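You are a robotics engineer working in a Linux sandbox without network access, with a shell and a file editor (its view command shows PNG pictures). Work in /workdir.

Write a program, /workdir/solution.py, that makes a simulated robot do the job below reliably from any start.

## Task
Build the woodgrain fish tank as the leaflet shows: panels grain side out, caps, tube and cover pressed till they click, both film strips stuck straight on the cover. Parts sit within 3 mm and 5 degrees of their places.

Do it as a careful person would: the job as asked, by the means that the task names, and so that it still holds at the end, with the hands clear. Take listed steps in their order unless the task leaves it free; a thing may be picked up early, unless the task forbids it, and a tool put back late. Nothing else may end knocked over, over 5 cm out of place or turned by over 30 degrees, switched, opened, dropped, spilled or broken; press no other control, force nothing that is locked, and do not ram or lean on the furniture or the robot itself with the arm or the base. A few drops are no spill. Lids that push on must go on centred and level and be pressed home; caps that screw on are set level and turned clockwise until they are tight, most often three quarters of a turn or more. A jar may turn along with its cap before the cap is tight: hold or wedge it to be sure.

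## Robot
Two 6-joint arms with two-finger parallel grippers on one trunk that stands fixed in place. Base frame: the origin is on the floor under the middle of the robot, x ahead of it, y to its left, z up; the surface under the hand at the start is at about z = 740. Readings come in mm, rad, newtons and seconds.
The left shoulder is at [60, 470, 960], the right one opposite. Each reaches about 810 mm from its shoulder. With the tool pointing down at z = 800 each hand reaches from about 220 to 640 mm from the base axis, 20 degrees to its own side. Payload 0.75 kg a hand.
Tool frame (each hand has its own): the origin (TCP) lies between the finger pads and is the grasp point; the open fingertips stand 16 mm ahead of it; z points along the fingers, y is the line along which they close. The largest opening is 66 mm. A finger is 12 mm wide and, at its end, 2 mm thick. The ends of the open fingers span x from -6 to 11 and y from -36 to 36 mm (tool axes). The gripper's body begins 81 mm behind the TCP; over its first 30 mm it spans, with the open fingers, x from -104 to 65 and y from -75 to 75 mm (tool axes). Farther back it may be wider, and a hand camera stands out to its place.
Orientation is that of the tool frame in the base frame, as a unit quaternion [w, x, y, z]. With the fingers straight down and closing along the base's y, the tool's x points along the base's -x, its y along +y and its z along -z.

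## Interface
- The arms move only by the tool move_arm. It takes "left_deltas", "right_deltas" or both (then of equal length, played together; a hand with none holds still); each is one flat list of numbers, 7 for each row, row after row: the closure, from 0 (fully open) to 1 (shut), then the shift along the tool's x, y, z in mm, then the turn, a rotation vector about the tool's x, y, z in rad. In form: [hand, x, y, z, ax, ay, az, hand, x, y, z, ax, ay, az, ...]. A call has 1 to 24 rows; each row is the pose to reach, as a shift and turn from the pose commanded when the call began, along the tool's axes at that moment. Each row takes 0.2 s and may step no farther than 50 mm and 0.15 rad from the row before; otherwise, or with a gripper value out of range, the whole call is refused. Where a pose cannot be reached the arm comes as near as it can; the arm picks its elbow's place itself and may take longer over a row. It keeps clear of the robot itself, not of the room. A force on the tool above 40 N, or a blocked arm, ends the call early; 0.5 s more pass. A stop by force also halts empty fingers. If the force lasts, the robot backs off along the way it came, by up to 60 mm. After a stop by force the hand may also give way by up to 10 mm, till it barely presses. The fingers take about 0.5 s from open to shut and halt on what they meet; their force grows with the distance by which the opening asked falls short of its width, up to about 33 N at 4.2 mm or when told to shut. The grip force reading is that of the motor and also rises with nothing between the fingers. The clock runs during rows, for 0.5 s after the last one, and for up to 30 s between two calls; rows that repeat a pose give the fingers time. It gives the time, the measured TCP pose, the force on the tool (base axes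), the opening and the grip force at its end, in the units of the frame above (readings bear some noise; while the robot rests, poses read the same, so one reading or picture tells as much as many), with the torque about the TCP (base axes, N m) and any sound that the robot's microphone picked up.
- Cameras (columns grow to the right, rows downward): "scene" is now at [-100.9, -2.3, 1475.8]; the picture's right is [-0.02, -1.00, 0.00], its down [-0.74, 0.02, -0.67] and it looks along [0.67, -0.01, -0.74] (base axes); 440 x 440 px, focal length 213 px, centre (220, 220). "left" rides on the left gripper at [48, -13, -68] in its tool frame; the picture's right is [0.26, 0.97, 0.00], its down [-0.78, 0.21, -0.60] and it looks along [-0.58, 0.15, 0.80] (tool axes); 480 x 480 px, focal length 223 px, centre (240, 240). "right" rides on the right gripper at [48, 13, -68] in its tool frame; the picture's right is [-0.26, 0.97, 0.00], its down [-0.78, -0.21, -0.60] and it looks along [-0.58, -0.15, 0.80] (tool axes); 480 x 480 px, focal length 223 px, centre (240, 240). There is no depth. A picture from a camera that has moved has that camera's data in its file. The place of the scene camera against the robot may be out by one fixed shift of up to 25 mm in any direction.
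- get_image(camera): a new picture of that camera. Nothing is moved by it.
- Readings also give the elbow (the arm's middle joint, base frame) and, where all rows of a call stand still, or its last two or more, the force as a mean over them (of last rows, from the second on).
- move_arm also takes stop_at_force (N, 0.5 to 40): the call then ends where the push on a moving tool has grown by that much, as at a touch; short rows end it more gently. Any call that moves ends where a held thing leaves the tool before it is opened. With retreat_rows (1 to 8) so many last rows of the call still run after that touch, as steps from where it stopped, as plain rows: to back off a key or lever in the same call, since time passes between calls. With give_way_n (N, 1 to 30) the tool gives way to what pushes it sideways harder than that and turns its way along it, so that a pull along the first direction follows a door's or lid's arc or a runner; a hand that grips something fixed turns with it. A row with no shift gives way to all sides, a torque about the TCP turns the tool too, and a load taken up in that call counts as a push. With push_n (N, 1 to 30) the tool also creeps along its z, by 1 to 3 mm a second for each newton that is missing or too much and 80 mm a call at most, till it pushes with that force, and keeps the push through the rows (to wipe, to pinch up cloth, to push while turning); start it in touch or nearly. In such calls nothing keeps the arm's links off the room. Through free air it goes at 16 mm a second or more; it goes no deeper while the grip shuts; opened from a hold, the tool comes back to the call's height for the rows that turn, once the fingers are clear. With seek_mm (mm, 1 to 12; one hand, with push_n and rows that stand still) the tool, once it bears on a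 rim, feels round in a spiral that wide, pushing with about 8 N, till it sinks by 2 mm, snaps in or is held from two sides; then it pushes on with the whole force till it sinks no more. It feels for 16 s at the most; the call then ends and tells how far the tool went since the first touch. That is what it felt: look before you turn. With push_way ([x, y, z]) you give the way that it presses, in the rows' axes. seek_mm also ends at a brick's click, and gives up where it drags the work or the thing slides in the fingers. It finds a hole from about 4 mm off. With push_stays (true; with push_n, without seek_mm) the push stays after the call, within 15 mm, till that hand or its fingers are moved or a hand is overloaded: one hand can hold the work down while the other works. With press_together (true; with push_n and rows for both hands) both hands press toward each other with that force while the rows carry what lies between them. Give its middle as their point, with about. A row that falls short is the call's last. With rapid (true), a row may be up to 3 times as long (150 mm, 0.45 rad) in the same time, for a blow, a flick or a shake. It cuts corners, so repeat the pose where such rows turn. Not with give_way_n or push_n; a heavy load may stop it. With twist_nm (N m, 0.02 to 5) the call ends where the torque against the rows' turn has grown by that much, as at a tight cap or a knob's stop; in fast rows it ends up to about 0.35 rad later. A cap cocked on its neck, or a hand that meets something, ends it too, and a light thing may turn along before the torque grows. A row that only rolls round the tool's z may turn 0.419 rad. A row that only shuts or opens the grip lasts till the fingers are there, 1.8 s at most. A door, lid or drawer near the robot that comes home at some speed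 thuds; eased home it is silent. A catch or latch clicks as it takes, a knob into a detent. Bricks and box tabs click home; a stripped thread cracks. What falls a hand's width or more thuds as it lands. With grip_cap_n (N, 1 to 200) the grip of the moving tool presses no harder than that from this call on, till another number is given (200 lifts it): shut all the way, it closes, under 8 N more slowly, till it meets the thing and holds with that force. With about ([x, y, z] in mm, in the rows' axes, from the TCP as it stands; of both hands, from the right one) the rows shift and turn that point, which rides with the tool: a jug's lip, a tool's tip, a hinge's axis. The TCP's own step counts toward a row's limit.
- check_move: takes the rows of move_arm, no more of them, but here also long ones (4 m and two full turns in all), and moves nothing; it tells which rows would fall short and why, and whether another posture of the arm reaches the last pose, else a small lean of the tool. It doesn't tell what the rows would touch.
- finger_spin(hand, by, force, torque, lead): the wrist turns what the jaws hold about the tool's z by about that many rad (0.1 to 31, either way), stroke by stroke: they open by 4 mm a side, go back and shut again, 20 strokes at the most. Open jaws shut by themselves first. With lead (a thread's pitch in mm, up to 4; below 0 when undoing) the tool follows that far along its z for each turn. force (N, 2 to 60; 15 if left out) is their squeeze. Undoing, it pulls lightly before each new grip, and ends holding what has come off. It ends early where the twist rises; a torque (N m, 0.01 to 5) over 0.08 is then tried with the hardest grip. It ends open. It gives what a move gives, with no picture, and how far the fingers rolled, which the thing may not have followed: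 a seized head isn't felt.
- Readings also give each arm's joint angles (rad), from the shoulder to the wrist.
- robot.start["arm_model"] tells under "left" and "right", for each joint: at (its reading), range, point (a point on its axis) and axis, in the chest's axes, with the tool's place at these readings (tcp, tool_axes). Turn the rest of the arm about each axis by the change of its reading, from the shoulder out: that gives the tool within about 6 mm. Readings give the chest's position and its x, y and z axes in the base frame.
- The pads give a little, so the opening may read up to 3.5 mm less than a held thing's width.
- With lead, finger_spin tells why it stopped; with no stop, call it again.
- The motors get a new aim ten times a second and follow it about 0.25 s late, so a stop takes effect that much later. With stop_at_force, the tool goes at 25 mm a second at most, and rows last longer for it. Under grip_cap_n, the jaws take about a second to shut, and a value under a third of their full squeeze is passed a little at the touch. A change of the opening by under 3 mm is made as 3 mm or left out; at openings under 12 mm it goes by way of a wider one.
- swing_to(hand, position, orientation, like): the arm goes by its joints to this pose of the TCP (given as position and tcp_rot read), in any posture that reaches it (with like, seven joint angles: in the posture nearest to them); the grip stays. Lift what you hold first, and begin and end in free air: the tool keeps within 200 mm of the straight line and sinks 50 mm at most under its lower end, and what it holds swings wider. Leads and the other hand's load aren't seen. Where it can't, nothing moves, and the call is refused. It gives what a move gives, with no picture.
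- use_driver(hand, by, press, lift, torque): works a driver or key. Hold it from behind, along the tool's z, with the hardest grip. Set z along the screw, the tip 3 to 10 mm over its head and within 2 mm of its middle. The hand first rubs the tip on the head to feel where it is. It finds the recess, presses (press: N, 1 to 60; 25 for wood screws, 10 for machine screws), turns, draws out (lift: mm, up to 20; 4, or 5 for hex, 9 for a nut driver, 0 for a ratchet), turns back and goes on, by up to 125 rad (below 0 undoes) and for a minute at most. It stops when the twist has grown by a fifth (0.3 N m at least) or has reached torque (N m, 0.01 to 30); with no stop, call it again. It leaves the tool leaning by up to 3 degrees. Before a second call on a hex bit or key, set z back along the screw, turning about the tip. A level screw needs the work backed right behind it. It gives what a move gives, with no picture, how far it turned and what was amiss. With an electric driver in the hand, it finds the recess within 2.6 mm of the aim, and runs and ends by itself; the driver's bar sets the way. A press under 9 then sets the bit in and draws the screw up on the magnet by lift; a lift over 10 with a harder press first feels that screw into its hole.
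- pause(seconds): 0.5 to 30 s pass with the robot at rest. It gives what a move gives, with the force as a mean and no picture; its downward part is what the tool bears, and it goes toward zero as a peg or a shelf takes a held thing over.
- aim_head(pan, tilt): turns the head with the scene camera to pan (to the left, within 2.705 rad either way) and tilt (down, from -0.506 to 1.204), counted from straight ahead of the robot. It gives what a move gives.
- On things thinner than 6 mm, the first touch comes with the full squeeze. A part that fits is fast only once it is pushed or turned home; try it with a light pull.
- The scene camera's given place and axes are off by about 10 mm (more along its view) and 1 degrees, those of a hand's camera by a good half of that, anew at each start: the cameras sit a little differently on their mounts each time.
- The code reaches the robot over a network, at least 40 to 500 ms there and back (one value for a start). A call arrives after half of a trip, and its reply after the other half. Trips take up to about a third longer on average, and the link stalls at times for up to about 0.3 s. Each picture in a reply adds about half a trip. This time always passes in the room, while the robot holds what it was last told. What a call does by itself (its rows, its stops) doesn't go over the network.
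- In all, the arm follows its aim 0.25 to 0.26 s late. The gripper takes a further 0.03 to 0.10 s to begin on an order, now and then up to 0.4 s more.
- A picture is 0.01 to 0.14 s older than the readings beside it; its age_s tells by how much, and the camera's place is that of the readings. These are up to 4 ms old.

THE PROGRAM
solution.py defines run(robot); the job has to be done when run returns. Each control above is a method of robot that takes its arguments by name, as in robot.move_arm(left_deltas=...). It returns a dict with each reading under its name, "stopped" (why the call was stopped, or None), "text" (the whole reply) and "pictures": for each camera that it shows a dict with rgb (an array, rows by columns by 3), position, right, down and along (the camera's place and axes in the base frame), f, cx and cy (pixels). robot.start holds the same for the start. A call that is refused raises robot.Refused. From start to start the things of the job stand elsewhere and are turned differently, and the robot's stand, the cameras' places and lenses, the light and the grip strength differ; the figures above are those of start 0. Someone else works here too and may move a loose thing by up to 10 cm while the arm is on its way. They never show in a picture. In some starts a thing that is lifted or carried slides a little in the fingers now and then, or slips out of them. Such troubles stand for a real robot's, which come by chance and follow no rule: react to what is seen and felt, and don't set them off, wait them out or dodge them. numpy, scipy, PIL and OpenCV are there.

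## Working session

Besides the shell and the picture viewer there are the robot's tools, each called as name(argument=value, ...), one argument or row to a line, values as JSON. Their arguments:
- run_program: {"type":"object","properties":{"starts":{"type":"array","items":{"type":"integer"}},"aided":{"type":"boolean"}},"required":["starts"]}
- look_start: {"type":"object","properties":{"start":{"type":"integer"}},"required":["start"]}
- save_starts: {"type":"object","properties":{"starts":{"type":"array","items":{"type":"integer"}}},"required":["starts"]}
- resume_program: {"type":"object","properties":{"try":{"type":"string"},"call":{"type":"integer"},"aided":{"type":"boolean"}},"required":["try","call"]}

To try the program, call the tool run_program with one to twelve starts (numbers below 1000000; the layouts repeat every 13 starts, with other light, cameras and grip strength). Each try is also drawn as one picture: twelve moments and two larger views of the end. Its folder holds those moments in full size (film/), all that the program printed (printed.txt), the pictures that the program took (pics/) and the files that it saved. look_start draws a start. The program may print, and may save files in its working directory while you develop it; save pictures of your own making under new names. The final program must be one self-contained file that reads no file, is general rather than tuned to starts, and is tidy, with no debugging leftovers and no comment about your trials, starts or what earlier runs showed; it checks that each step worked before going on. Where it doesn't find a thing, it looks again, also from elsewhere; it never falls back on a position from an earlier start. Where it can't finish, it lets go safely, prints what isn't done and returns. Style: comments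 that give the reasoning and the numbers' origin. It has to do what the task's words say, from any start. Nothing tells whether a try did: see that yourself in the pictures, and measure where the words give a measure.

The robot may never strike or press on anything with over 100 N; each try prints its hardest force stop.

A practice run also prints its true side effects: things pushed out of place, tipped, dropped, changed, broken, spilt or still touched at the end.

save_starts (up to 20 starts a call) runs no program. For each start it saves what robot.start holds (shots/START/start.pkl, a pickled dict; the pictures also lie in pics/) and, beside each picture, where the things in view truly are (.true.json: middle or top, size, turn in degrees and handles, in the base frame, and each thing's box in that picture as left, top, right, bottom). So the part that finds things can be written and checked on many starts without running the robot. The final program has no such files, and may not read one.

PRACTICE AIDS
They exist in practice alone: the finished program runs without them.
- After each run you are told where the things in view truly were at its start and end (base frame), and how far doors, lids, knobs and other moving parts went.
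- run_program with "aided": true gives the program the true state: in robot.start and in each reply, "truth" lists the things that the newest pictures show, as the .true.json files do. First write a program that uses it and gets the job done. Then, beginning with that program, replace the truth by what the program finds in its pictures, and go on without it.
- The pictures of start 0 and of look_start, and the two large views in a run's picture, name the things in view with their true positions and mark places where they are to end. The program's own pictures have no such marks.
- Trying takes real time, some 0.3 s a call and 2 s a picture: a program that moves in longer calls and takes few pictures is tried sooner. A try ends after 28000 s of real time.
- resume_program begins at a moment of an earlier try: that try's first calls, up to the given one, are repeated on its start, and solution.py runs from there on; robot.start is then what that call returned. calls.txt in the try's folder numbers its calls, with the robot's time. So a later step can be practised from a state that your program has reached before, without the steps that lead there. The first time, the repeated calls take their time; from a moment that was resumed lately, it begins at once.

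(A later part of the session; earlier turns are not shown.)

```bash
cd /workdir && cat src/30_vision.py
```

```text
# ----------------------------------------------------------------------------
# One Kalman filter holds all that is uncertain: the errors of the arms'
# readings, the cameras' mounts and the pose of each thing on what carries it.
# Pictures update it through the things' edges. So whatever one picture shows
# together is known well against each other, whatever the readings' errors are.
# ----------------------------------------------------------------------------

class Node:
    """A frame that rides on its parent, with six states for the error of its pose."""

    size, found, seated = 6, True, False

    def __init__(self, world, name, parent=None, local=np.eye(4), pieces=()):
        self.world, self.name, self.parent, self.pieces = world, name, parent, list(pieces)
        self.local = local.copy()
        self.states = world.enrol(self)

    @property
    def pose(self):
        return self.local if self.parent is None else self.parent.pose @ self.local

    def gain(self):
        """The frame's twist in the base for a change of each state."""
        G = np.zeros((6, len(self.world.cov))) if self.parent is None else self.parent.gain()
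        G[:, self.states] = adjoint(self.pose)[:, :self.size]
        return G

    def nudge(self, change):
        self.local = self.local @ twist(change)

    def doubt(self, sigmas, about=np.eye(4)):
        """It may have moved by about so much (mm and degrees, in a frame on it)."""
        root = adjoint(about) * sigmas * [1, 1, 1, DEG, DEG, DEG]
        self.world.cov[self.states, self.states] += root @ root.T

    def put(self, parent, local, sigmas, about=np.eye(4)):
        """Starts anew from a pose on a parent."""
        self.parent, self.local = parent, local.copy()
        self.world.cov[self.states, :] = self.world.cov[:, self.states] = 0
        self.doubt(sigmas, about)

    def hand_to(self, parent):
        """Changes the carrier, keeping the pose and all that is known of it."""
        F = np.eye(len(self.world.cov))
        F[self.states] = np.linalg.solve(adjoint(self.pose), self.gain() - parent.gain())
        self.parent, self.local = parent, inv(parent.pose) @ self.pose
        self.world.cov = F @ self.world.cov @ F.T

    @property
    def hand(self):
        """The tool that carries it, if any."""
        return self if isinstance(self, Tool) else self.parent and self.parent.hand

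    def rides_on(self, other):
        return self is other or (self.parent is not None and self.parent.rides_on(other))


class Fixture(Node):
    """A frame whose pose on its parent is known exactly."""

    size = 0

    def nudge(self, change):
        pass


class Tool(Node):
    """The true tool frame: the read joint angles plus errors in three groups.

    Six fixed offsets, four sags in proportion to the weight's lever about a
    joint, and six loose angles (play, load) that are renewed as the arm moves.
    The offsets' 0.04 rad each add up to the 2 to 6 degrees that the robot is said to be off."""

    size = 16
    LOOSE = np.array([1.5, 1.5, 2.5, 3, 3, 3.5]) * 1e-3

    def __init__(self, world, side):
        stand = Node(world, side + " shoulder", None, shift(*shoulder(side)))
        stand.doubt([2, 2, 2, 0.4, 0.4, 0])
        super().__init__(world, side + " hand", stand)
        self.side, self.joints, self.local = side, np.zeros(6), np.zeros(self.size)
        self.weights = self.basis(self.joints)
        world.cov[self.states, self.states] = np.diag(np.r_[np.full(6, 0.04), np.full(4, 0.01), self.LOOSE] ** 2)

    def basis(self, q):
        levers = -jacobian(self.side, q, apply(forward(self.side, q), [0, 0, -110]))[2]
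        return np.hstack([np.eye(6), np.diag(levers / [1, 500, 300, 100, 100, 1])[:, 1:5], np.eye(6)])

    @property
    def origin(self):
        return self.parent.pose @ shift(*-shoulder(self.side))

    @property
    def angles(self):
        return self.joints + self.weights @ self.local

    @property
    def pose(self):
        return self.origin @ forward(self.side, self.angles)

    def gain(self):
        G = self.parent.gain()
        G[:, self.states] = jacobian(self.side, self.angles, np.zeros(3)) @ self.weights
        return G

    def nudge(self, change):
        self.local = self.local + change

    def loosen(self, share):
        """Lets so much of what is known of each loose angle lapse."""
        loose = np.arange(self.states.stop - 6, self.states.stop)
        keep = np.sqrt(1 - np.clip(share, 0, 1)) * np.ones(6)
        cov = self.world.cov
        cov[loose, :] *= keep[:, None]
        cov[:, loose] *= keep
        cov[loose, loose] += (1 - keep ** 2) * self.LOOSE ** 2
        self.local = self.local * np.r_[np.ones(self.size - 6), keep]

    def moved_to(self, q):
        self.loosen(1 - np.exp(-np.abs(q - self.joints).max() / 0.3))
        self.joints, self.weights = q, self.basis(q)


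class View:
    """A picture and the camera's node."""

    def __init__(self, picture, camera):
        self.camera, self.f = camera, picture["f"]
        self.centre = np.array([picture["cx"], picture["cy"]]) - 0.5
        self.image = cv2.GaussianBlur(picture["rgb"].astype(np.float32), (0, 0), 0.6)
        self.size = len(self.image)
        self.hands = None  # for a view that is kept: the hands' pieces, where they were in it

    def pixels(self, points):
        """Pixels of points given in the camera's frame."""
        return points[..., :2] / np.maximum(points[..., 2:], 1e-3) * self.f + self.centre

    def rays(self, pixels):
        flat = (pixels - self.centre) / self.f
        return np.concatenate([flat, np.ones_like(flat[..., :1])], -1)

    def inside(self, pixels, border=3):
        return ((pixels > border) & (pixels < self.size - 1 - border)).all(-1)

    def colours(self, pixels):
        grid = pixels.astype(np.float32)
        return cv2.remap(self.image, grid[..., 0], grid[..., 1], cv2.INTER_LINEAR, borderMode=cv2.BORDER_REPLICATE)


# Log RGB to brightness and two hues. The hues weigh more, as shadows leave them alone.
OPPONENT = np.array([[1 / 3, 1 / 3, 1 / 3], [2.5, -2.5, 0], [0.75, 0.75, -1.5]])


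def tone(rgb):
    return np.log(np.asarray(rgb, np.float32) + 12) @ OPPONENT.T


TONES = tone([rgb for rgb, _ in COLOURS.values()])
SPREADS = np.array([spread for _, spread in COLOURS.values()])


def cast(view, placed, pixels):
    """Depth and colour of the first piece on the ray of each pixel."""
    rays, up = view.rays(pixels), view.camera.pose[2, :3]
    depth, colour = np.full(len(rays), np.inf), np.full(len(rays), COLOUR["unknown"])
    for piece, T in placed:
        corners = apply(T, piece.points)
        if piece.glass or corners[:, 2].max() < 5:
            continue
        near = np.arange(len(rays))
        if corners[:, 2].min() > 5:
            spots = view.pixels(corners)
            (left, top), (right, bottom) = spots.min(0), spots.max(0)
            u, v = pixels.T
            near = np.flatnonzero((u >= left) & (u <= right) & (v >= top) & (v <= bottom))
        if not len(near):
            continue
        normals = piece.normals @ T[:3, :3].T
        slope = rays[near] @ normals.T + 1e-12
        reach = (normals @ T[:3, 3] - piece.offsets) / slope
        entries = np.where(slope < 0, reach, -np.inf)
        enter, leave = entries.max(1), np.where(slope > 0, reach, np.inf).min(1)
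        hit = (enter < leave) & (enter > 0) & (enter < depth[near])
        depth[near[hit]] = enter[hit]
        colour[near[hit]] = np.where(normals @ up > 0.5, *piece.colours.T)[entries[hit].argmax(1)]
    return depth, colour


class Marks:
    """Points on the edges that a view should show, with the change of tone across each."""

    def __init__(self, view, bodies, others, spacing):
        to_camera = inv(view.camera.pose)
        frames = {body: to_camera @ body.pose for body in [*bodies, *others]}
        ends, owner = [np.zeros((0, 2, 3))], [np.zeros(0, int)]
        for i, body in enumerate(bodies):
            eye = inv(frames[body])[:3, 3]
            for piece in body.pieces:
                front = (piece.normals @ eye + piece.offsets > 0)[piece.faces]
                shown = front.any(1) if piece.creases else front[:, 0] != front[:, 1]
                ends.append(apply(frames[body], piece.ends[shown]))
                owner.append(np.full(shown.sum(), i))
        ends, owner = np.concatenate(ends), np.concatenate(owner)

        # Walk along the edges in fine steps and keep a point every `spacing` pixels.
        way = ends[:, 1] - ends[:, 0]
        counts = np.ceil(np.linalg.norm(way, axis=1) / 0.6).astype(int)
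        edge = np.repeat(np.arange(len(ends)), counts)
        step = way[edge] / counts[edge, None]
        points = ends[edge, 0] + step * (np.arange(len(edge)) - (np.cumsum(counts) - counts)[edge] + 0.5)[:, None]
        pixels = view.pixels(points)
        along = view.pixels(points + step) - pixels
        length = np.linalg.norm(along, axis=1) * (view.inside(pixels) & (points[:, 2] > 15))
        keep = np.flatnonzero(np.diff(np.cumsum(length) // spacing, prepend=0))
        points, pixels, along, owner = points[keep], pixels[keep], unit(along[keep]), owner[edge[keep]]
        across = along[:, ::-1] * [1, -1]

        # An edge counts where nothing hides it and no second one, nearly as strong, runs right beside it.
        probes = pixels + np.array([-1.6, -0.15, 0, 0.15, 1.6])[:, None, None] * across
        placed = [(piece, T) for body, T in frames.items() for piece in body.pieces] + (view.hands or [])
        depth, colour = (a.reshape(5, -1) for a in cast(view, placed, probes.reshape(-1, 2)))
        steps = np.diff(TONES[colour[[0, 1, 3, 4]]], axis=0)
        before, here, after = np.linalg.norm(steps, axis=2)
        keep = ((depth[2] > points[:, 2] - 0.7) & (here > 0.35) & (np.maximum(before, after) < 0.55 * here)
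                & (colour < COLOUR["print"]).all(0))
        # Chrome mirrors what is round it: its edges are plain on the board, but not at the fingers or the hood.
        lying = np.array([not (body.hand or body.seated) for body in bodies], bool)
        keep &= (colour != COLOUR["chrome"]).all(0) | lying[owner]
        self.view, self.bodies, sides = view, bodies, colour[[0, 4]][:, keep]
        self.points, self.pixels, self.along, self.across, self.owner, self.change = (
            a[keep] for a in (points, pixels, along, across, owner, steps.sum(0)))
        self.grain = [-1, 1] @ (sides == COLOUR["grain"])  # on which side of the edge it lies, or 0
        distinct = MATERIAL[sides[0]] != MATERIAL[sides[1]]
        # Between two faces of one material, an edge may vanish with the light and a shadow pass for it.
        self.trust = np.where(distinct, 1, 0.25)
        self.sure = distinct & (np.linalg.norm(self.change * [0.4, 1, 1], axis=1) > 0.32)

    def slopes(self):
        """Pixels across the edge for a change of each state."""
        camera = self.view.camera
        pose, (x, y, z) = camera.pose, self.points.T
        a, b = self.across.T
        push = np.stack([a, b, -(a * x + b * y) / z], 1) * (self.view.f / z)[:, None] @ pose[:3, :3].T
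        wrench = np.hstack([push, np.cross(apply(pose, self.points), push)])
        base = camera.gain()
        H = np.zeros((len(wrench), base.shape[1]))
        for i, body in enumerate(self.bodies):
            H[self.owner == i] = wrench[self.owner == i] @ (body.gain() - base)
        return H

    def matches(self, reach):
        """For each pixel within `reach` across each edge: the exact place of a step
        of tone that peaks there, and how well (0 to 1) it suits the expected one."""
        steps = np.arange(-reach - 2, reach + 3)
        line = self.pixels[:, None] + steps[:, None] * self.across[:, None]
        rgb = sum(self.view.colours(line + k * self.along[:, None]) for k in (-1.3, 0, 1.3)) / 3
        # Glare bleaches the grain, up to white. Where it is that bright, the tone 3 pixels in is the one to expect.
        inner = rgb[np.arange(len(rgb)), reach + 2 + 3 * self.grain]
        glare = np.clip((inner[:, 0] - 200) / 20, 0, 1) * (inner[:, 0] > inner[:, 1] - 8)
        change = self.change + (self.grain * glare)[:, None] * (tone(inner) - TONES[COLOUR["grain"]])
        way, size = unit(change), np.linalg.norm(change, axis=1)[:, None]
        level = (rgb * (way @ OPPONENT / (rgb.mean(1) + 12))[:, None]).sum(2)
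        slope = level[:, 2:] - level[:, :-2]
        before, here, after = slope[:, :-2], slope[:, 1:-1], slope[:, 2:]
        place = steps[2:-2] + 0.5 * (after - before) / np.maximum(2 * here - before - after, 1e-6)
        tones = tone(rgb)
        jump = tones[:, 4:] - tones[:, :-4]
        rise = (jump * way[:, None]).sum(2)
        likeness = rise / (np.linalg.norm(jump, axis=2) + 1e-6)
        quality = np.clip((rise - 0.1) / (0.35 * size + 1e-6), 0, 1) * np.clip((likeness - 0.3) / 0.4, 0, 1)
        peak = (here > before) & (here >= after) & (here > 0.03) & self.view.inside(line[:, 2:-2], 1)
        return np.where(peak, place, 0), quality * peak


class World:
    def __init__(self):
        self.nodes, self.cov = [], np.zeros((0, 0))
        self.random = np.random.default_rng(0)

    def enrol(self, node):
        self.nodes.append(node)
        self.cov = np.pad(self.cov, (0, node.size))
        return slice(len(self.cov) - node.size, len(self.cov))

    def save(self):
        return self.cov.copy(), [(node.parent, node.local) for node in self.nodes]

    def restore(self, saved):
        self.cov = saved[0].copy()
        for node, (parent, local) in zip(self.nodes, saved[1]):
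            node.parent, node.local = parent, local

    def nudge(self, change):
        for node in self.nodes:
            node.nudge(change[node.states])

    def solids(self):
        return [node for node in self.nodes if node.pieces and node.found]

    def marks(self, view, bodies, spacing=4.0):
        return Marks(view, bodies, [body for body in self.solids() if view.hands is None or not body.hand], spacing)

    def search(self, marks, moved):
        """The change of the states that lays most edges on suitable steps of tone.

        A cloud of guesses from the filter's own spread is drawn ever tighter round
        the best ones, on scores that are blurred ever less."""
        H = marks.slopes()
        values, vectors = np.linalg.eigh(self.cov)
        root = vectors * np.sqrt(np.maximum(values, 0))
        squares, ways = np.linalg.eigh(root.T @ (H.T @ H) @ root)
        count = int(np.clip((squares > len(H)).sum(), 1, 8))
        S, ways = np.sqrt(np.abs(squares[::-1][:count])), root @ ways[:, ::-1][:, :count]
        spread = S / np.sqrt(len(H))
        if np.linalg.norm(spread) < 1.2:
            return 0 * moved
        U = H @ ways / S
        # The few edges that lie across the many count for more: they alone fix that direction.
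        weights = marks.trust * (U ** 2).sum(1) ** 0.7
        reach = int(np.clip(4 * np.linalg.norm(spread), 8, 60))
        quality, rows, before = marks.matches(reach)[1], np.arange(len(H)), (H @ moved) @ U / S
        guesses = self.random.normal(size=(1500, count)) * np.linspace(0, 1.3, 1500)[:, None]
        for blur in np.geomspace(max(spread[0] / 2.5, 1.5), 1.0, 7):
            ramp = np.arange(-int(2.5 * blur), int(2.5 * blur) + 1)
            scores = ndimage.grey_dilation(np.log(quality + 1e-4), structure=-0.5 * (ramp[None] / blur) ** 2)
            scores = np.pad(np.exp(scores), ((0, 0), (1, 1)))
            at = np.clip(np.rint(guesses @ (U * S).T).astype(int) + reach + 1, 0, 2 * reach + 2)
            total = scores[rows, at] @ weights / weights.sum() - 0.003 * ((guesses + before) ** 2).sum(1)
            best = guesses[np.argsort(-total)[:30]]
            jitter = self.random.normal(size=(600, count)) * np.minimum(blur / spread / np.sqrt(count), 0.6)
            guesses = np.vstack([best, np.tile(best, (20, 1)) + jitter])
        return ways @ best[0]

    def fit(self, view, bodies):
        """Updates the filter from the edges of these bodies. Gives each one's support:
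        the share of its expected edge points that the picture shows, and their number."""
        moved = np.zeros(len(self.cov))
        identity = np.eye(len(moved))
        information = 0 * identity
        # After a large step the marks lie beside other stretches of their edges, so the search is repeated.
        for _ in range(3):
            marks = self.marks(view, bodies, 6.0)
            if len(marks.owner) < 6:
                break
            change = self.search(marks, moved)
            small = np.abs(marks.slopes() @ change).max() < 5
            self.nudge(change)
            moved = moved + change
            if small:
                break
        for widths in ((3.0, 2.5, 2.0, 1.5), (1.5, 1.2, 1.0, 0.8), (0.8, 0.7)):
            marks = self.marks(view, bodies)
            if not len(marks.owner):
                break
            H = marks.slopes()
            place, quality = marks.matches(int(3 * widths[0]) + 1)
            change = 0 * moved
            for width in widths:
                miss = place - (H @ change)[:, None]
                pull = quality * np.exp(-0.5 * (miss / width) ** 2)
                total = pull.sum(1)
                # Errors along an edge go together, so a point counts as if it were
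                # 1.2 pixels off, not the 0.2 that its own noise would give.
                weight = marks.trust * total / (total + 0.2) / max(1.2, width) ** 2
                target = (pull * place).sum(1) / (total + 1e-9) + H @ moved
                information = H.T @ (H * weight[:, None])
                change = np.linalg.solve(identity + self.cov @ information, self.cov @ (H.T @ (weight * target))) - moved
            self.nudge(change)
            moved = moved + change
        cov = np.linalg.solve(identity + self.cov @ information, self.cov)
        self.cov = (cov + cov.T) / 2
        return self.support(view, bodies)

    def support(self, view, bodies, within=1.2):
        marks, supports = self.marks(view, bodies, within / 0.3), collections.defaultdict(lambda: (0.0, 0))
        if len(marks.owner):
            place, quality = marks.matches(int(within) + 1)
            found = ((np.abs(place) < within) & (quality > 0.3)).any(1)
            counts = np.bincount(marks.owner, marks.sure, len(bodies))
            shares = np.bincount(marks.owner, found & marks.sure, len(bodies)) / np.maximum(counts, 1)
            supports.update(zip(bodies, zip(shares, counts)))
        return supports
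```

```bash
cd /workdir && cat src/60_skills.py src/65_handle.py
```

```text
# ----------------------------------------------------------------------------
# Looking and getting about
# ----------------------------------------------------------------------------

# Postures of the left hand from which its camera overlooks its half of the table, high above
# all things: x, y, z, then heading, tilt and roll in degrees. The right hand mirrors them.
# They differ in every joint, so the same pictures calibrate the arm.
LOOKOUTS = ((480, 250, 990, -100, -10, 10), (420, 120, 980, -60, 10, 20), (300, 120, 970, -20, 0, -30),
            (300, 330, 1000, -10, 0, 0), (540, 190, 1000, -10, 10, -10), (500, 380, 1000, 0, 0, -25))


class Scout:
    """Keeps the bench's model true to what the cameras show."""

    def __init__(self, robot):
        self.robot, self.bench = robot, Bench()
        self.rig = Rig(robot, self.bench)
        scene = robot.start["pictures"]["scene"]
        pose = shift(*scene["position"])
        pose[:3, :3] = Rotation.from_matrix(np.transpose([scene["right"], scene["down"], scene["along"]])).as_matrix()
        self.head = Node(self.bench, "scene", None, pose)
        self.head.doubt([15, 15, 20, 1, 1, 1])
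        self.lenses = {arm: View(robot.start["pictures"][arm.side], arm.camera) for arm in self.rig.arms}

    def picture(self, camera):
        return View(self.robot.get_image(camera=camera.name)["pictures"][camera.name], camera)

    def room(self, arm):
        return Room(standing(self.bench) + carried(self.bench, self.rig.other(arm)))

    def travel(self, arm, angles):
        require(np.isfinite(arm.strain(angles)), "out of reach")
        if np.abs(angles - arm.tool.angles).max() < 0.03:
            return
        path = clear_path(arm, angles, self.room(arm), 22) or clear_path(arm, angles, self.room(arm), 10)
        require(path, "no clear way")
        require(self.rig.follow({arm: path}, 150 if arm.held else 210), "stopped on the way")
        if arm.held:
            arm.held.unsettle(1)

    def travel_to_look(self, arm, angles, opening=OPEN):
        """Where there is room, the hand then opens wide, as its fingers would hide half of the picture."""
        if self.room(arm).admits_arm(arm, angles, OPEN, 3):
            opening = OPEN
        self.rig.grip({arm: min(arm.opening, opening)})
        self.travel(arm, angles)
        self.rig.grip({arm: opening})

    def stand_aside(self, arm):
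        """Takes an arm out of the other's way."""
        self.travel(arm, np.r_[0.1, PARK[1:3], arm.tool.angles[3:] if arm.held else PARK[3:]])
        if arm.adrift:
            self.rig.swing(arm, arm.aim)

    def nearer_arm(self, point):
        return self.rig.left if point[1] > 0 else self.rig.right

    def make_way_for(self, arm):
        other = self.rig.other(arm)
        try:
            self.stand_aside(other)
        except Trouble:
            self.stand_aside(arm)
            self.stand_aside(other)

    def look(self, camera):
        """Updates the filter from a new picture. A part that isn't where it was expected is
        sought nearby, and failing that counts as lost."""
        bench, view = self.bench, self.picture(camera)
        bodies = [finger for arm in self.rig.arms for finger in arm.fingers] + bench.bodies()
        saved = bench.save()
        supports = bench.fit(view, bodies)
        seen = {part: tally(supports[body] for body in part.group) for part in bench.parts if part.found and not part.seated}
        strays = [part for part, (share, count) in seen.items() if share < 0.5 and count * (1 - share) > 7 + part.radius / 6]
        if strays:
            bench.restore(saved)
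            supports = bench.fit(view, [body for body in bodies if not any(map(body.rides_on, strays))])
        for part in strays:
            share, count = seen[part]
            # Poor light may explain half of the edges missing; whether a hand still has it, the fingers tell.
            part.mark(self.seek_nearby(part, view, count) or share > 0.33 or bool(part.hand))
        view.supports = bench.support(view, bodies) if strays else supports
        return view

    def seek_nearby(self, part, view, expected):
        """Tells whether the view shows the part a little way off, and if so puts it there."""
        bench, saved = self.bench, self.bench.save()
        fingers = [finger for arm in self.rig.arms if arm.held is part for finger in arm.fingers]
        for mm in (4,) if part.hand else (2, 12):
            part.unsettle(mm)
            if part.hand:
                part.hand.loosen(1)
            elif not part.stands:
                part.doubt([0, 0, 0, 0, 5, 0])  # a panel may have flopped over in its slot
            supports = bench.fit(view, part.group + fingers)
            share, count = tally(supports[body] for body in part.group)
            if share > 0.7 and count > expected / 2 and not part.doubled:
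                part.unsettle(mm / 2)  # one picture may mislead
                return True
            bench.restore(saved)
        return False

    def inspect(self, part, arm):
        """Finds a part anew in close views from three sides; one view can't tell how a cap lies."""
        focus = part.inspected_at = part.centre
        ways, sights = [], []

        def way(angles):
            return unit(apply(arm.pose_at(angles), arm.camera.local[:3, 3]) - focus)

        open_view = Room(standing(self.bench, part))
        options = [q for q in itertools.islice(viewpoints(arm, self.room(arm), focus, 170 + part.radius), 30)
                   if open_view.admits(shift(*focus), np.outer(np.arange(15, 130, 5), way(q)), 4)]
        require(options, "no place to look from")
        for _ in range(3):
            angles = min(options, key=lambda q: max((way(q) @ other for other in ways), default=-way(q)[2]))
            ways.append(way(angles))
            self.travel_to_look(arm, angles)
            part.mark(False)
            sights.append(Sight(self.bench, self.look(arm.camera)))
        find(part, sights)
        part.inspected_at = part.centre

    def lookout(self, arm, index):
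        x, y, z, heading, tilt, roll = LOOKOUTS[index] * np.array([1, SIDE[arm.side]] * 3)
        return inverse(arm.side, shift(x, y, z) @ turn(2, heading * DEG) @ turn(1, np.pi - tilt * DEG) @ turn(2, roll * DEG))

    def get_bearings(self):
        """Finds the board, and each hand camera's place against it, from scratch."""
        bench = self.bench
        for arm in self.rig.arms:
            self.rig.swing(arm, PARK)
        view = self.picture(self.head)
        find_board(bench, view)
        require(bench.fit(view, bench.bodies())[bench.board][0] > 0.5, "the board isn't in sight")
        sights = [Sight(bench, view)]
        for part in (bench.leaflet, bench.plinth):
            find(part, sights)
        for arm in self.rig.arms:
            for index in range(len(LOOKOUTS)):
                self.travel(arm, self.lookout(arm, index))
                view, saved = self.picture(arm.camera), bench.save()
                bench.fit(view, arm.fingers)
                shares = [share for share, count in bench.fit(view, bench.bodies()).values() if count > 15]
                if len(shares) > 2 and np.mean(shares) > 0.78:
                    break
                bench.restore(saved)
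            else:
                raise Trouble(f"the {arm.side} camera's pictures don't match the scene")
            sights.append(Sight(bench, view))
        self.search(sights, 4)
        return True

    def search(self, sights=(), at_least=1):
        """Looks from one lookout after another till all parts are found."""
        bench, arms = self.bench, [arm for arm in self.rig.arms if not arm.held]
        order = range(1 if sights else 0, len(LOOKOUTS))
        if not sights:
            for arm in self.rig.arms:
                self.stand_aside(arm)
            sights = [Sight(bench, self.look(self.head))]
        for batch in (order[:at_least + 1], order[at_least + 1:]):
            for arm in arms if batch else ():
                for index in batch:
                    self.travel_to_look(arm, self.lookout(arm, index))
                    sights.append(Sight(bench, self.look(arm.camera)))
                self.stand_aside(arm)
            for sight in sights:
                sight.predict(bench)
            for part in bench.parts:
                if not part.found and not part.seated:
                    find(part, sights)
            if all(part.found for part in bench.parts):
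                bench.complete_sights = bench.complete_sights or sights
                break
        else:
            bench.complete_sights = []  # what was taken for clutter in them may have been the part on the move
        for part in bench.parts:
            part.sought = True

    def take_stock(self, *needed):
        """Searches for what is needed and lost. Anything else that is lost may lie in the way, and is searched for once."""
        if any(not part.found and (part in needed or not part.sought) for part in self.bench.parts):
            self.search()


# ----------------------------------------------------------------------------
# Taking, passing and setting down
# ----------------------------------------------------------------------------

class Handler(Scout):
    def reach(self, arm, pose, speed=70.0, within=1.5, tries=3):
        """A straight move through free air, repeated while the readings show it to be off."""
        for _ in range(tries):
            require(self.rig.follow({arm: arm.line(pose)}, speed), "stopped on the way")
            if np.linalg.norm(untwist(inv(pose) @ arm.tool.pose) * [1, 1, 1, 80, 80, 80]) < within:
                break

    def clasp(self, arm, part, grasp):
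        """Shuts the fingers. They centre the part and turn its faces to theirs."""
        self.rig.grip({arm: 0.0})
        if not arm.feels(grasp):
            self.rig.grip({arm: grasp.opening})
            return False
        off = untwist(shift(*-TIP) @ inv(arm.tool.pose) @ part.pose @ grasp.pose @ shift(*TIP))
        local = shift(*TIP) @ twist(off * [1, 0, 1, 0, 1, 0]) @ shift(*-TIP) @ inv(grasp.pose)
        part.put(arm.tool, local, [1.5, 0.5, 1.5, 1, 2, 1], inv(local) @ shift(*TIP))
        arm.held, arm.grasp, part.balked = part, grasp, 0
        return True

    def approach(self, part, arm, grasp):
        """Brings the open hand over the part, looks closely, and goes down round it."""
        def way():
            require(part.found, f"the {part.name} has been moved")
            if part.hand:
                return [-part.rise * (part.pose @ grasp.pose)[:3, 2]]
            shifts = way_out(arm, part, part.pose, grasp, Room(standing(self.bench, part), 0.3))
            require(shifts, f"no room round the {part.name}")
            return shifts

        if not part.hand:
            self.make_way_for(arm)
        part.tire_of(grasp)
        for _ in range(2):
            hover = shift(*way()[-1]) @ part.pose @ grasp.pose
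            self.travel_to_look(arm, arm.solve(hover), grasp.opening)
            share, _ = self.look(arm.camera).supports[part]
            if part.small and grasp.width and share < 0.8 and not part.inspected:
                self.inspect(part, arm)
                raise Trouble(f"the {part.name} needed a closer look")
            shifts = way()
            if np.linalg.norm(hover[:3, 3] - shifts[-1] - (part.pose @ grasp.pose)[:3, 3]) < 6:
                break
        self.rig.grip({arm: grasp.opening})
        for step in shifts[-2::-1]:
            self.reach(arm, shift(*step) @ part.pose @ grasp.pose)
        self.reach(arm, part.pose @ grasp.pose)
        return shifts

    def withdraw(self, arm, shifts):
        start = arm.tool.pose
        for step in shifts:
            # Fingers that come off a dome which had spread them stop as if they had dropped it.
            if not self.rig.follow({arm: arm.line(shift(*step) @ start)}, 70):
                require(not arm.held, "stopped on the way")
                self.reach(arm, shift(*step) @ start, tries=1)

    def pick(self, part, arm, grasp):
        shifts = self.approach(part, arm, grasp)
        if grasp.sink:
            self.rig.follow({arm: arm.line(shift(z=-grasp.sink) @ part.pose @ grasp.pose)}, 15, free=False)
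        gripped, part.inspected_at = self.clasp(arm, part, grasp), np.inf
        for other in self.bench.panels:
            if part in self.bench.panels and other.parent is self.bench.rack:
                other.doubt([2.5, 0.5, 0, 0, 1.5, 0.5])  # shutting on one panel, the fingers may shove the whole rack
        self.withdraw(arm, shifts)
        require(gripped, f"missed the {part.name}")
        self.look(arm.camera)

    def let_go(self, arm, parent, local, sigmas):
        """Opens the hand, which leaves the part at about that pose on the parent, and takes it away upward."""
        part, arm.held = arm.held, None
        self.rig.grip({arm: arm.grasp.opening})
        part.put(parent, local, sigmas, inv(local) @ shift(*local[:3, 3]))
        self.withdraw(arm, [45 * EZ])

    def set_down(self, arm, goal, rest=None):
        """Lets the part go at the goal, from where it settles into its pose of rest."""
        part, board = arm.held, self.bench.board
        self.make_way_for(arm)
        self.travel(arm, arm.solve(shift(z=part.rise) @ goal @ inv(part.local)))
        self.look(arm.camera)
        self.reach(arm, shift(z=6) @ goal @ inv(part.local))
        self.rig.follow({arm: arm.line(shift(z=-1.5) @ goal @ inv(part.local))}, 20, free=False)
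        doubt = 3 if part.stands else 7
        self.let_go(arm, board, inv(board.pose) @ (goal if rest is None else rest), [doubt, doubt, 0.5, 0.3, 0.3, 3])
        self.look(arm.camera)

    def put_aside(self, arm):
        """Sets a part down wherever there is room. One that has slid or turned in the
        fingers is let go a little higher, or askew, if the hand would else meet the board."""
        part = arm.held
        spots = np.array([pose for spot in free_spots(part, Room(standing(self.bench))) for pose in spot])
        for share, fall in itertools.product((0, 0.5, 1), (0, 4, 8, 16)) if len(spots) else ():
            askew = twist(share * untwist(arm.grasp.pose @ part.local))
            lift = shift(z=fall + part.skin[:, 2].min() - apply(askew, part.skin)[:, 2].min())
            for leg in plan_route(part, lift @ spots @ askew, [arm]):
                return self.set_down(arm, leg.goal, inv(lift) @ leg.goal @ inv(askew))
        raise Trouble(f"no place to set down the {part.name}")

    def hand_over(self, first, second):
        giver, taker, part = first.arm, second.arm, first.arm.held
        self.make_way_for(giver)
        self.travel(giver, giver.solve(first.goal @ inv(part.local)))
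        self.approach(part, taker, second.grasp)
        if self.clasp(taker, part, second.grasp):
            giver.held = None
            self.rig.grip({giver: giver.grasp.opening})
            part.unsettle(2)
        empty = giver if taker.held else taker
        self.withdraw(empty, [-part.rise * empty.tool.pose[:3, 2]])
        require(taker.held, f"the other hand missed the {part.name}")
        self.stand_aside(giver)

    def give_up_grip(self, arm, goals):
        """Frees a hand so that its part can be taken anew. That is best done on the board, where
        all of it can be seen again. But a panel would fall over there, and goes to the other hand."""
        part, arms = arm.held, self.rig.arms
        if part in self.bench.panels:
            route = plan_pass(part, arms)
            return self.hand_over(*route) if route else self.put_aside(arm)
        route = plan_route(part, goals, arms, "on the board")
        return self.set_down(arm, route[0].goal) if route else self.put_aside(arm)

    def slide(self, part, leg):
        """Drags a thing that is too heavy to lift by a corner."""
        arm, board = leg.arm, self.bench.board
        shifts = self.approach(part, arm, leg.grasp)
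        if not self.clasp(arm, part, leg.grasp):
            self.withdraw(arm, shifts)
            raise Trouble(f"missed the {part.name}")
        start, level = arm.tool.pose, board.pose @ flattened(inv(board.pose) @ part.pose)
        goal = shift(z=1) @ leg.goal @ inv(level) @ start
        # The drag bends the soft arm by about 2 mm.
        self.rig.follow({arm: arm.line(shift(*2 * unit((goal - start)[:2, 3])) @ goal)}, 40, free=False)
        self.let_go(arm, board, flattened(inv(board.pose) @ arm.tool.pose @ inv(start) @ level), [8, 8, 0.3, 0.1, 0.1, 5])
        self.travel_to_look(arm, self.lookout(arm, 1))
        self.look(arm.camera)

    def recover(self):
        """After a trouble: notes what has slipped out, and lifts the hands into free air."""
        for arm in self.rig.arms:
            if arm.held and not arm.feels(arm.grasp):
                part, arm.held = arm.held, None
                part.hand_to(self.bench.board)
                part.mark(False)
                self.rig.grip({arm: arm.grasp.opening})
            room, lifted = Room(standing(self.bench)), shift(z=55) @ arm.tool.pose
            free = (room.admits_arm(arm, arm.tool.angles, arm.width, 25)
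                    and (not arm.held or room.admits(arm.held.pose, arm.held.skin, 10)))
            if not free and np.isfinite(arm.strain(arm.solve(lifted))):
                self.rig.follow({arm: arm.line(lifted)}, 50, free=False)
        for arm in self.rig.arms:
            if not arm.held:
                with contextlib.suppress(Trouble):
                    self.stand_aside(arm)

    def watch(self, arm, part, host, goal):
        """Brings the other hand's camera to where it best sees the part go to its goal."""
        other, focus = self.rig.other(arm), part.centre - 15 * EZ
        limbs = Room(arm.pieces(arm.tool.angles, OPEN) + arm.pieces(arm.solve(goal @ inv(part.local)), OPEN))
        # To keep clear of itself, the robot bends a hand's way aside when the other is within about 45 mm.
        for gap in (50, 25):
            clear = (q for q in viewpoints(other, self.room(other), focus, 300) if limbs.admits_arm(other, q, OPEN, gap))
            options = list(itertools.islice(clear, 30))
            if len(options) > 8:
                break
        require(options, "no place to look from")
        self.travel_to_look(other, best_viewpoint(other, options, part, host, self.lenses[other]))
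        return other.camera
```

```bash
cd /workdir && cat src/70_build.py src/80_job.py
```

```text
# ----------------------------------------------------------------------------
# Fitting parts into their seats
# ----------------------------------------------------------------------------

# A part's place: its pose on the host, the way in (poses against that one), the height
# under which it counts as entered, and whether it has to be pressed till it clicks.
Seat = collections.namedtuple("Seat", "host pose way entered clicks")

HOME = 4.5  # a part that is home may still look up to so high above its place
SEATED = [0.8, 0.8, 0.4, 0.3, 0.3, 0.5]  # its play there, in mm and degrees


def straight_way(first, last):
    return [shift(z=first), shift(z=last)]


def tilted_way(length, entry, lead):
    """For a part with 1 mm of play lengthwise, too little to hit: one end goes in ahead and short
    of its stop, is pushed up to that, and so leaves all the play to the other end."""
    tilt = turn(0, -lead / length)
    return [shift(0, -2.5, entry + 6 + lead / 2) @ tilt, shift(0, -2.5, entry + lead / 5) @ tilt,
            shift(0, 2, entry - lead / 6) @ tilt, shift(0, 1.5, entry - lead)]


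def height(part, seat):
    """How far the part's highest end is above its place."""
    return (apply(part.pose, part.skin) - apply(seat.host.pose @ seat.pose, part.skin))[:, 2].max()


def beside(part, seat):
    """Whether the part's foot has gone past its seat on the outside; a panel's would then be 7 mm off."""
    foot = part.skin[part.skin[:, 2] < part.skin[:, 2].min() + 1]
    return np.linalg.norm((apply(part.pose, foot) - apply(seat.host.pose @ seat.pose, foot))[:, :2], axis=1).max() > 4.5


def distance(part, seat):
    return np.linalg.norm(part.centre - apply(seat.host.pose @ seat.pose, part.middle))


def taken(seat, parts):
    return any(part.seated and distance(part, seat) < 14 for part in parts)


class Builder(Handler):
    def stations(self):
        """Places to which the plinth can be slid, with their costs: first where it is, then the best ones.

        The arms reach it best near the robot, but from under 25 mm behind the board's middle, or over 40 mm
        aside, it leaves no room at the film's ends. Turned a little, it offers one of them its far side."""
        bench, plinth = self.bench, self.bench.plinth
        room, rim = Room(standing(bench, plinth)), plinth.skin[plinth.skin[:, 2] > 7]
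        best, weights = bench.board.pose @ shift(32, -12), np.array([1, 0.6, 0, 0, 0, 120]) / 15
        yield np.linalg.norm(untwist(inv(best) @ plinth.pose) * weights) - 1.5, plinth.pose
        grid = np.array(list(itertools.product(range(-16, 65, 8), range(-60, 85, 12), [0], [0], [0], np.arange(-12, 13, 4) * DEG)))
        costs = np.linalg.norm(grid * weights, axis=1)
        for k in costs.argsort():
            way = untwist(inv(plinth.pose) @ best @ twist(grid[k]))
            if all(room.admits(plinth.pose @ twist(way * share), rim, 5 * share) for share in np.linspace(1, 0.2, 9)):
                yield costs[k], best @ twist(grid[k])

    def best_station(self, efforts):
        """The one, if any, where these efforts are least, even if a slide ends 5 mm and 2 degrees off."""
        bench, plinth = self.bench, self.bench.plinth

        def total_at(station, most):
            saved, total = bench.save(), 0
            plinth.local = inv(plinth.parent.pose) @ station
            try:
                for total in itertools.accumulate(efforts(), np.hypot):
                    if total >= most:
                        break
            except Trouble:
                total = most
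            bench.restore(saved)
            return min(total, most)

        best, least = None, np.inf
        for index, (cost, station) in enumerate(itertools.islice(self.stations(), 120)):  # each takes about a second
            if cost + 1.5 >= least:  # the efforts hardly ever come to less
                break
            if total_at(station, least - cost) < least - cost:
                misses = np.array([[x, y, 0, 0, 0, 0.4 * DEG * x * y] for x in (-1, 1) for y in (-1, 1)]) * (5 if index else 2)
                cost += np.mean([total_at(station @ twist(miss), 10) for miss in misses])
                best, least = (station, cost) if cost < least else (best, least)
        return best

    def shift_plinth(self, goal):
        """It trails behind the corner by which it is dragged, so each pull takes the one that is farthest out.
        Once the tank is in, only the caps can be gripped; it swings freely round those, so the pulls are short."""
        require(goal is not None, "no hand can take it there")
        bench, plinth = self.bench, self.bench.plinth
        handles = [plinth] + [part for part in bench.panels + bench.caps if part.seated]
        for near_enough in (4, 10, 12, 12):
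            way = untwist(inv(plinth.pose) @ goal)
            far = np.linalg.norm(way * [1, 1, 0, 0, 0, 120])
            if far < near_enough:
                return
            way *= min(15 / far, 1) if bench.tank.seated else 1
            hands = [(arm, grasp._replace(pose=pose, penalty=grasp.penalty + 2 * part.small - lead / 8))
                     for arm in self.rig.arms if not arm.held for part in handles for grasp in part.grasps
                     for pose in [inv(plinth.pose) @ part.pose @ grasp.pose]
                     for lead in [np.linalg.norm((goal - plinth.pose) @ pose[:, 3])]]
            room = Room(standing(bench))
            here = Holds(plinth, hands, [plinth.pose], room)
            options = (leg for share in (1, 0.5) for leg in legs(here, Holds(plinth, hands, [plinth.pose @ twist(way * share)], room)))
            leg = next(options, None)
            require(leg, "no hand can take hold of the plinth")
            self.slide(plinth, leg)

    def goals(self, part, seat):
        pose = seat.host.pose @ seat.pose
        return [pose @ spin for spin in turned(np.eye(4), 0, 360, 15)] if part.small else [pose]

    def effort(self, part, seat):
        """The cost of the best hold that takes the part to its seat; dearer if it has to be gripped anew on the way."""
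        hands, room = [(arm, grasp) for arm in self.rig.arms for grasp in part.grasps], Room(standing(self.bench, part))

        def cost(starts, goals):
            return next((leg.cost / 2 for leg in legs(starts, goals)), np.inf)

        if part.hand or part.parent is seat.host:
            there = Holds(part, hands, self.goals(part, seat)[:1], room)
            return cost(there, there)
        here, there = Holds(part, hands, [part.pose], room), Holds(part, hands, self.goals(part, seat), room)
        return min(cost(here, there), 3 + max(cost(here, here), cost(there, there)))

    def efforts_ahead(self):
        """Plays the steps that are left through on the model."""
        loose = [part for part in self.bench.parts if not part.seated]
        for _, parts, seat in steps(self.bench):
            if not taken(seat, parts):
                part = next(part for part in parts if part in loose)
                if len(parts) > 1 or not part.found:  # then it isn't known where the part will come from
                    part.put(seat.host, seat.pose, SEATED)
                yield self.effort(part, seat)
                part.put(seat.host, seat.pose, SEATED)
                loose.remove(part)

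    def best_route(self, parts, seat):
        parts = [part for part in parts if part.hand or np.isfinite(self.effort(part, seat))]
        for regrip in (None, "on the board" if all(part.stands for part in parts) else "in the air"):
            routes = {part: plan_righting(part, self.rig.arms) if regrip and part.capsized
                      else plan_route(part, self.goals(part, seat), self.rig.arms, regrip) for part in parts}
            if any(routes.values()):
                return min((option for option in routes.items() if option[1]), key=lambda option: sum(leg.cost for leg in option[1]))
        return None, None

    def advance(self, parts, seat):
        """Takes the next step that brings one of the parts toward the seat. Tells whether it is in."""
        if taken(seat, parts):
            return True
        self.take_stock(seat.host, *parts)
        loose = [part for part in parts if part.found and not part.seated]
        require(loose and seat.host.found, "a part isn't in sight")
        # A part that is in a hand or on the seat goes before its likes, and a cap that stands before one that lies.
        loose = ([part for part in loose if part.hand] or [part for part in loose if distance(part, seat) < 14]
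                 or [part for part in loose if not part.toppled] or loose)
        for part in loose:
            if (part.toppled or part.capsized) and not (part.inspected or part.hand):  # from afar, it is unclear how it lies
                self.make_way_for(self.nearer_arm(part.centre))
                return self.inspect(part, self.nearer_arm(part.centre))
        if seat.clicks and distance(loose[0], seat) < 6 and not loose[0].hand and not loose[0].balked:
            return self.press_home(loose[0], seat)
        part, route = self.best_route(loose, seat)
        if not route:
            station = self.best_station(lambda: [min(self.effort(part, seat) for part in loose)])
            for part in loose:  # with no way at all, they may not lie as they were thought to
                part.mark(station is not None or bool(part.hand))
            self.shift_plinth(station)
            part, route = self.best_route(loose, seat)
        for arm in self.rig.arms:
            # Passing a panel to and fro is slow, so that gets a second try with the same grip.
            if arm.held and (not route or arm.held.balked > (arm.held in self.bench.panels)):
                return self.give_up_grip(arm, self.goals(arm.held, seat))
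        if not route and loose[0] in self.bench.panels:  # one that lies flat may have to change hands twice
            part, route = loose[0], plan_pass(loose[0], self.rig.arms)
        require(route, "no hand can take it there")
        leg = route[0]
        if not part.hand:
            self.pick(part, leg.arm, leg.grasp)
        elif len(route) == 1:
            self.insert(leg.arm, seat._replace(pose=inv(seat.host.pose) @ leg.goal))
        elif part.stands:
            self.set_down(leg.arm, leg.goal)
        else:
            self.hand_over(*route)
        return False

    def persist(self, step, *args):
        """Repeats a step till it says that it is done, mending troubles on the way."""
        troubles = []
        for _ in range(30):
            try:
                if step(*args):
                    return
            except (Trouble, self.robot.Refused, np.linalg.LinAlgError) as trouble:
                troubles.append(str(trouble))
                self.recover()
                require(troubles.count(troubles[-1]) < 6, troubles[-1])
        raise Trouble("it gets no farther")

    def push(self, arm, force, pose=None, offsets=((0, 0),) * 3):
        """Bears down at the present height, where the hand is or at offsets from a pose."""
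        pose = arm.tool.pose if pose is None else pose
        drop = (apply(arm.tool.pose, TIP) - apply(pose, TIP))[2]
        self.rig.command({arm: [arm.pushing(shift(x, y, drop) @ pose, -force * EZ) for x, y in offsets]})

    def ease(self, arm):
        """Takes the push off, but for a trace that keeps the arm from springing back up."""
        self.push(arm, 0.15)

    def press(self, arm, most):
        """Pushes ever harder till something clicks or the fingers slip. It ends with a light
        push, as a click that came only while the next picture is taken would go unheard."""
        clicks, start = self.rig.clicks, arm.tool.pose
        for force in range(8, most + 1, 4):
            self.push(arm, force, start)
            if self.rig.clicks > clicks or np.linalg.norm(apply(arm.tool.pose, TIP) - apply(start, TIP)) > 3.5:
                break
        self.push(arm, 3)

    def touch(self, part, leg):
        """Sets the fingertips onto a part's top with a light push. Gives their way back."""
        shifts = self.approach(part, leg.arm, leg.grasp._replace(pose=shift(z=4) @ leg.grasp.pose))
        self.rig.follow({leg.arm: leg.arm.line(part.pose @ leg.grasp.pose)}, 15, free=False)
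        self.push(leg.arm, 3)
        return shifts

    def press_home(self, part, seat):
        """Presses on top of a part that sits in its seat. By the task it clicks at 25 N
        at the latest; the joints' friction may take 10 N more."""
        clicks = self.rig.clicks
        for leg in plan_press(part, part.pose, self.rig.arms):
            shifts = self.touch(part, leg)
            if self.rig.clicks == clicks:
                self.press(leg.arm, 36)
            self.ease(leg.arm)
            self.bench.plinth.unsettle(1.5)
            if self.rig.clicks > clicks:
                part.seated = True
                part.put(seat.host, seat.pose, SEATED)
            self.withdraw(leg.arm, shifts)
            self.look(leg.arm.camera)
        part.balked += not part.seated
        require(part.seated, f"the {part.name} won't click")
        return True

    def rub(self, arm, seat, at_least):
        """Circles ever wider round the aim under a light push, till a part that stands on its seat's rim drops
        in. The soft arm takes up most of these circles; the part goes round by a millimetre or two."""
        angles = np.linspace(0, 2.5 * np.pi, 13)
        aim, clicks = seat.host.pose @ seat.pose @ inv(arm.held.local), self.rig.clicks
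        for count in range(1, 6):
            self.push(arm, 4, aim, 1.2 * count * np.c_[np.cos(angles), np.sin(angles)])
            self.push(arm, 6)
            if self.rig.clicks > clicks or (count >= at_least and height(arm.held, seat) < seat.entered):
                break
        self.push(arm, 3)

    def insert(self, arm, seat):
        part, rig, clicks = arm.held, self.rig, self.rig.clicks
        shallow = seat.entered < HOME  # too much so to see whether the part has entered

        def tool(offset):
            return seat.host.pose @ seat.pose @ offset @ inv(part.local)

        def clicked():
            return seat.clicks and rig.clicks > clicks

        def lower_than(limit):
            part.unsettle(1)
            self.bench.plinth.unsettle(1.5)
            self.look(camera)
            return clicked() or (height(part, seat) < limit and not beside(part, seat))

        self.make_way_for(arm)
        self.travel(arm, arm.solve(tool(shift(z=part.rise))))
        self.look(arm.camera)
        camera = self.watch(arm, part, seat.host, seat.host.pose @ seat.pose)
        self.look(camera)
        # Where it catches, it is tried again about a millimetre off the aim.
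        for attempt, mm in enumerate((0, 0.3, 0.8)):
            self.reach(arm, tool(seat.way[0]), 40, tries=1)
            self.look(arm.camera)
            self.look(camera)
            require(seat.host.found, "the work has been moved")
            require(arm.feels(arm.grasp), f"the {part.name} has slipped out")
            if not Room(standing(self.bench), 0).admits_arm(arm, arm.solve(tool(shift(z=2))), arm.width):
                part.balked += 1
                raise Trouble(f"the {part.name} has turned in the fingers")
            aside = shift(*self.bench.random.normal(0, mm, 2))
            rig.follow({arm: arm.line(*(tool(aside @ pose) for pose in seat.way[1:]))}, 15, free=False)
            if not lower_than(seat.entered) or (shallow and not clicked()):
                if seat.entered > 10:
                    continue  # rubbed, a panel, the tank or the tube would only swing round between the pads
                self.rub(arm, seat, shallow * (3 + attempt))
                if not lower_than(max(seat.entered, HOME)):
                    continue
            if seat.way[-1][2, 3] > 5:
                rig.follow({arm: arm.line(tool(shift(z=1)))}, 30, free=False)
            self.push(arm, 3)
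            if seat.clicks and not clicked():
                self.press(arm, 24 if part.small else 28)  # as much as the grip bears
            if clicked() or (lower_than(HOME) and not (shallow and seat.clicks and attempt < 2)):
                break
        else:
            part.unsettle(3)
            part.balked += 1
            raise Trouble(f"the {part.name} won't go home")
        self.ease(arm)
        part.seated = clicked() or not seat.clicks
        self.let_go(arm, seat.host, seat.pose, SEATED)
        part.seated |= clicked()
        if not part.seated:
            part.doubt([0, 0, 1.5, 2, 2, 0])
        self.bench.plinth.unsettle(1.5)
        self.look(camera)


def steps(bench):
    """The leaflet's steps 2 to 8: what is to be done, the parts that can serve, and the seat."""
    plinth, (x, y) = bench.plinth, POSTS[0]
    for name, parts, yaw, out in (("back", bench.panels[2:], 180, x), ("front", bench.panels[2:], 0, x),
                                  ("right", bench.panels[:2], 90, y), ("left", bench.panels[:2], -90, y)):
        way = tilted_way(np.ptp(parts[0].skin[:, 1]), 40, 12)
        yield f"the {name} panel", parts, Seat(plinth, turn(2, yaw * DEG) @ shift(-out, 0, FLOOR), way, 37, False)
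    for name, post in zip(("back left", "back right", "front left", "front right"), POSTS):
        yield f"the {name} cap", bench.caps, Seat(plinth, shift(*post, POST_TOP), straight_way(16, 2.5), 5, True)
    way = tilted_way(200, 40, 12)
    yield "the tank", [bench.tank], Seat(plinth, shift(z=FLOOR), [shift(z=14) @ way[0], *way], 37, False)
    yield "the hood", [bench.hood], Seat(bench.tank, shift(z=115), straight_way(12, -0.5), 2.7, False)
    yield "the tube", [bench.tube], Seat(bench.hood, shift(LAMP, 0, 20), tilted_way(136, 19, 9), 16, True)
    yield "the cover", [bench.cover], Seat(bench.hood, shift(PADS, 0, 9), straight_way(28, 0), 3, True)


# ----------------------------------------------------------------------------
# The job
# ----------------------------------------------------------------------------

class Worker(Finisher):
    def prepare(self):
        """Puts the plinth where the hands can do all that is left. If there is no such place, each step finds its own."""
        self.take_stock(*self.bench.parts)
        require(self.bench.plinth.found, "the plinth isn't in sight")
        station = self.best_station(self.efforts_ahead)
        if station is not None:
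            self.shift_plinth(station)
        return True

    def retire(self, arm):
        """Sets down what the hand still holds, and takes it out of the way."""
        if arm.held:
            self.put_aside(arm)
        self.stand_aside(arm)
        return True


def run(robot):
    worker = Worker(robot)
    todo = [("finding the kit", worker.get_bearings), ("the plinth", worker.prepare)]
    for name, parts, seat in steps(worker.bench):
        if worker.bench.tank in parts:  # once that is in, only the round caps are left to drag the plinth by
            todo.append(("making room for the film", worker.prepare))
        todo.append((name, worker.advance, parts, seat))
    todo += [(f"{doing} the film strip on the {name}", step, place) for name, place in FILM_PLACES.items()
             for doing, step in (("laying", worker.lay_film), ("pressing", worker.press_film))]
    try:
        while todo:
            worker.persist(*todo[0][1:])
            del todo[0]
        print("The fish tank is built.")
    except (Trouble, robot.Refused) as trouble:
        print(f"Gave up: {trouble}. Not done: {', '.join(name for name, *_ in todo)}.")
    for arm in worker.rig.arms:
        try:
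            worker.persist(worker.retire, arm)
        except (Trouble, robot.Refused) as trouble:
            print(f"The {arm.side} hand isn't put away: {trouble}.")
```

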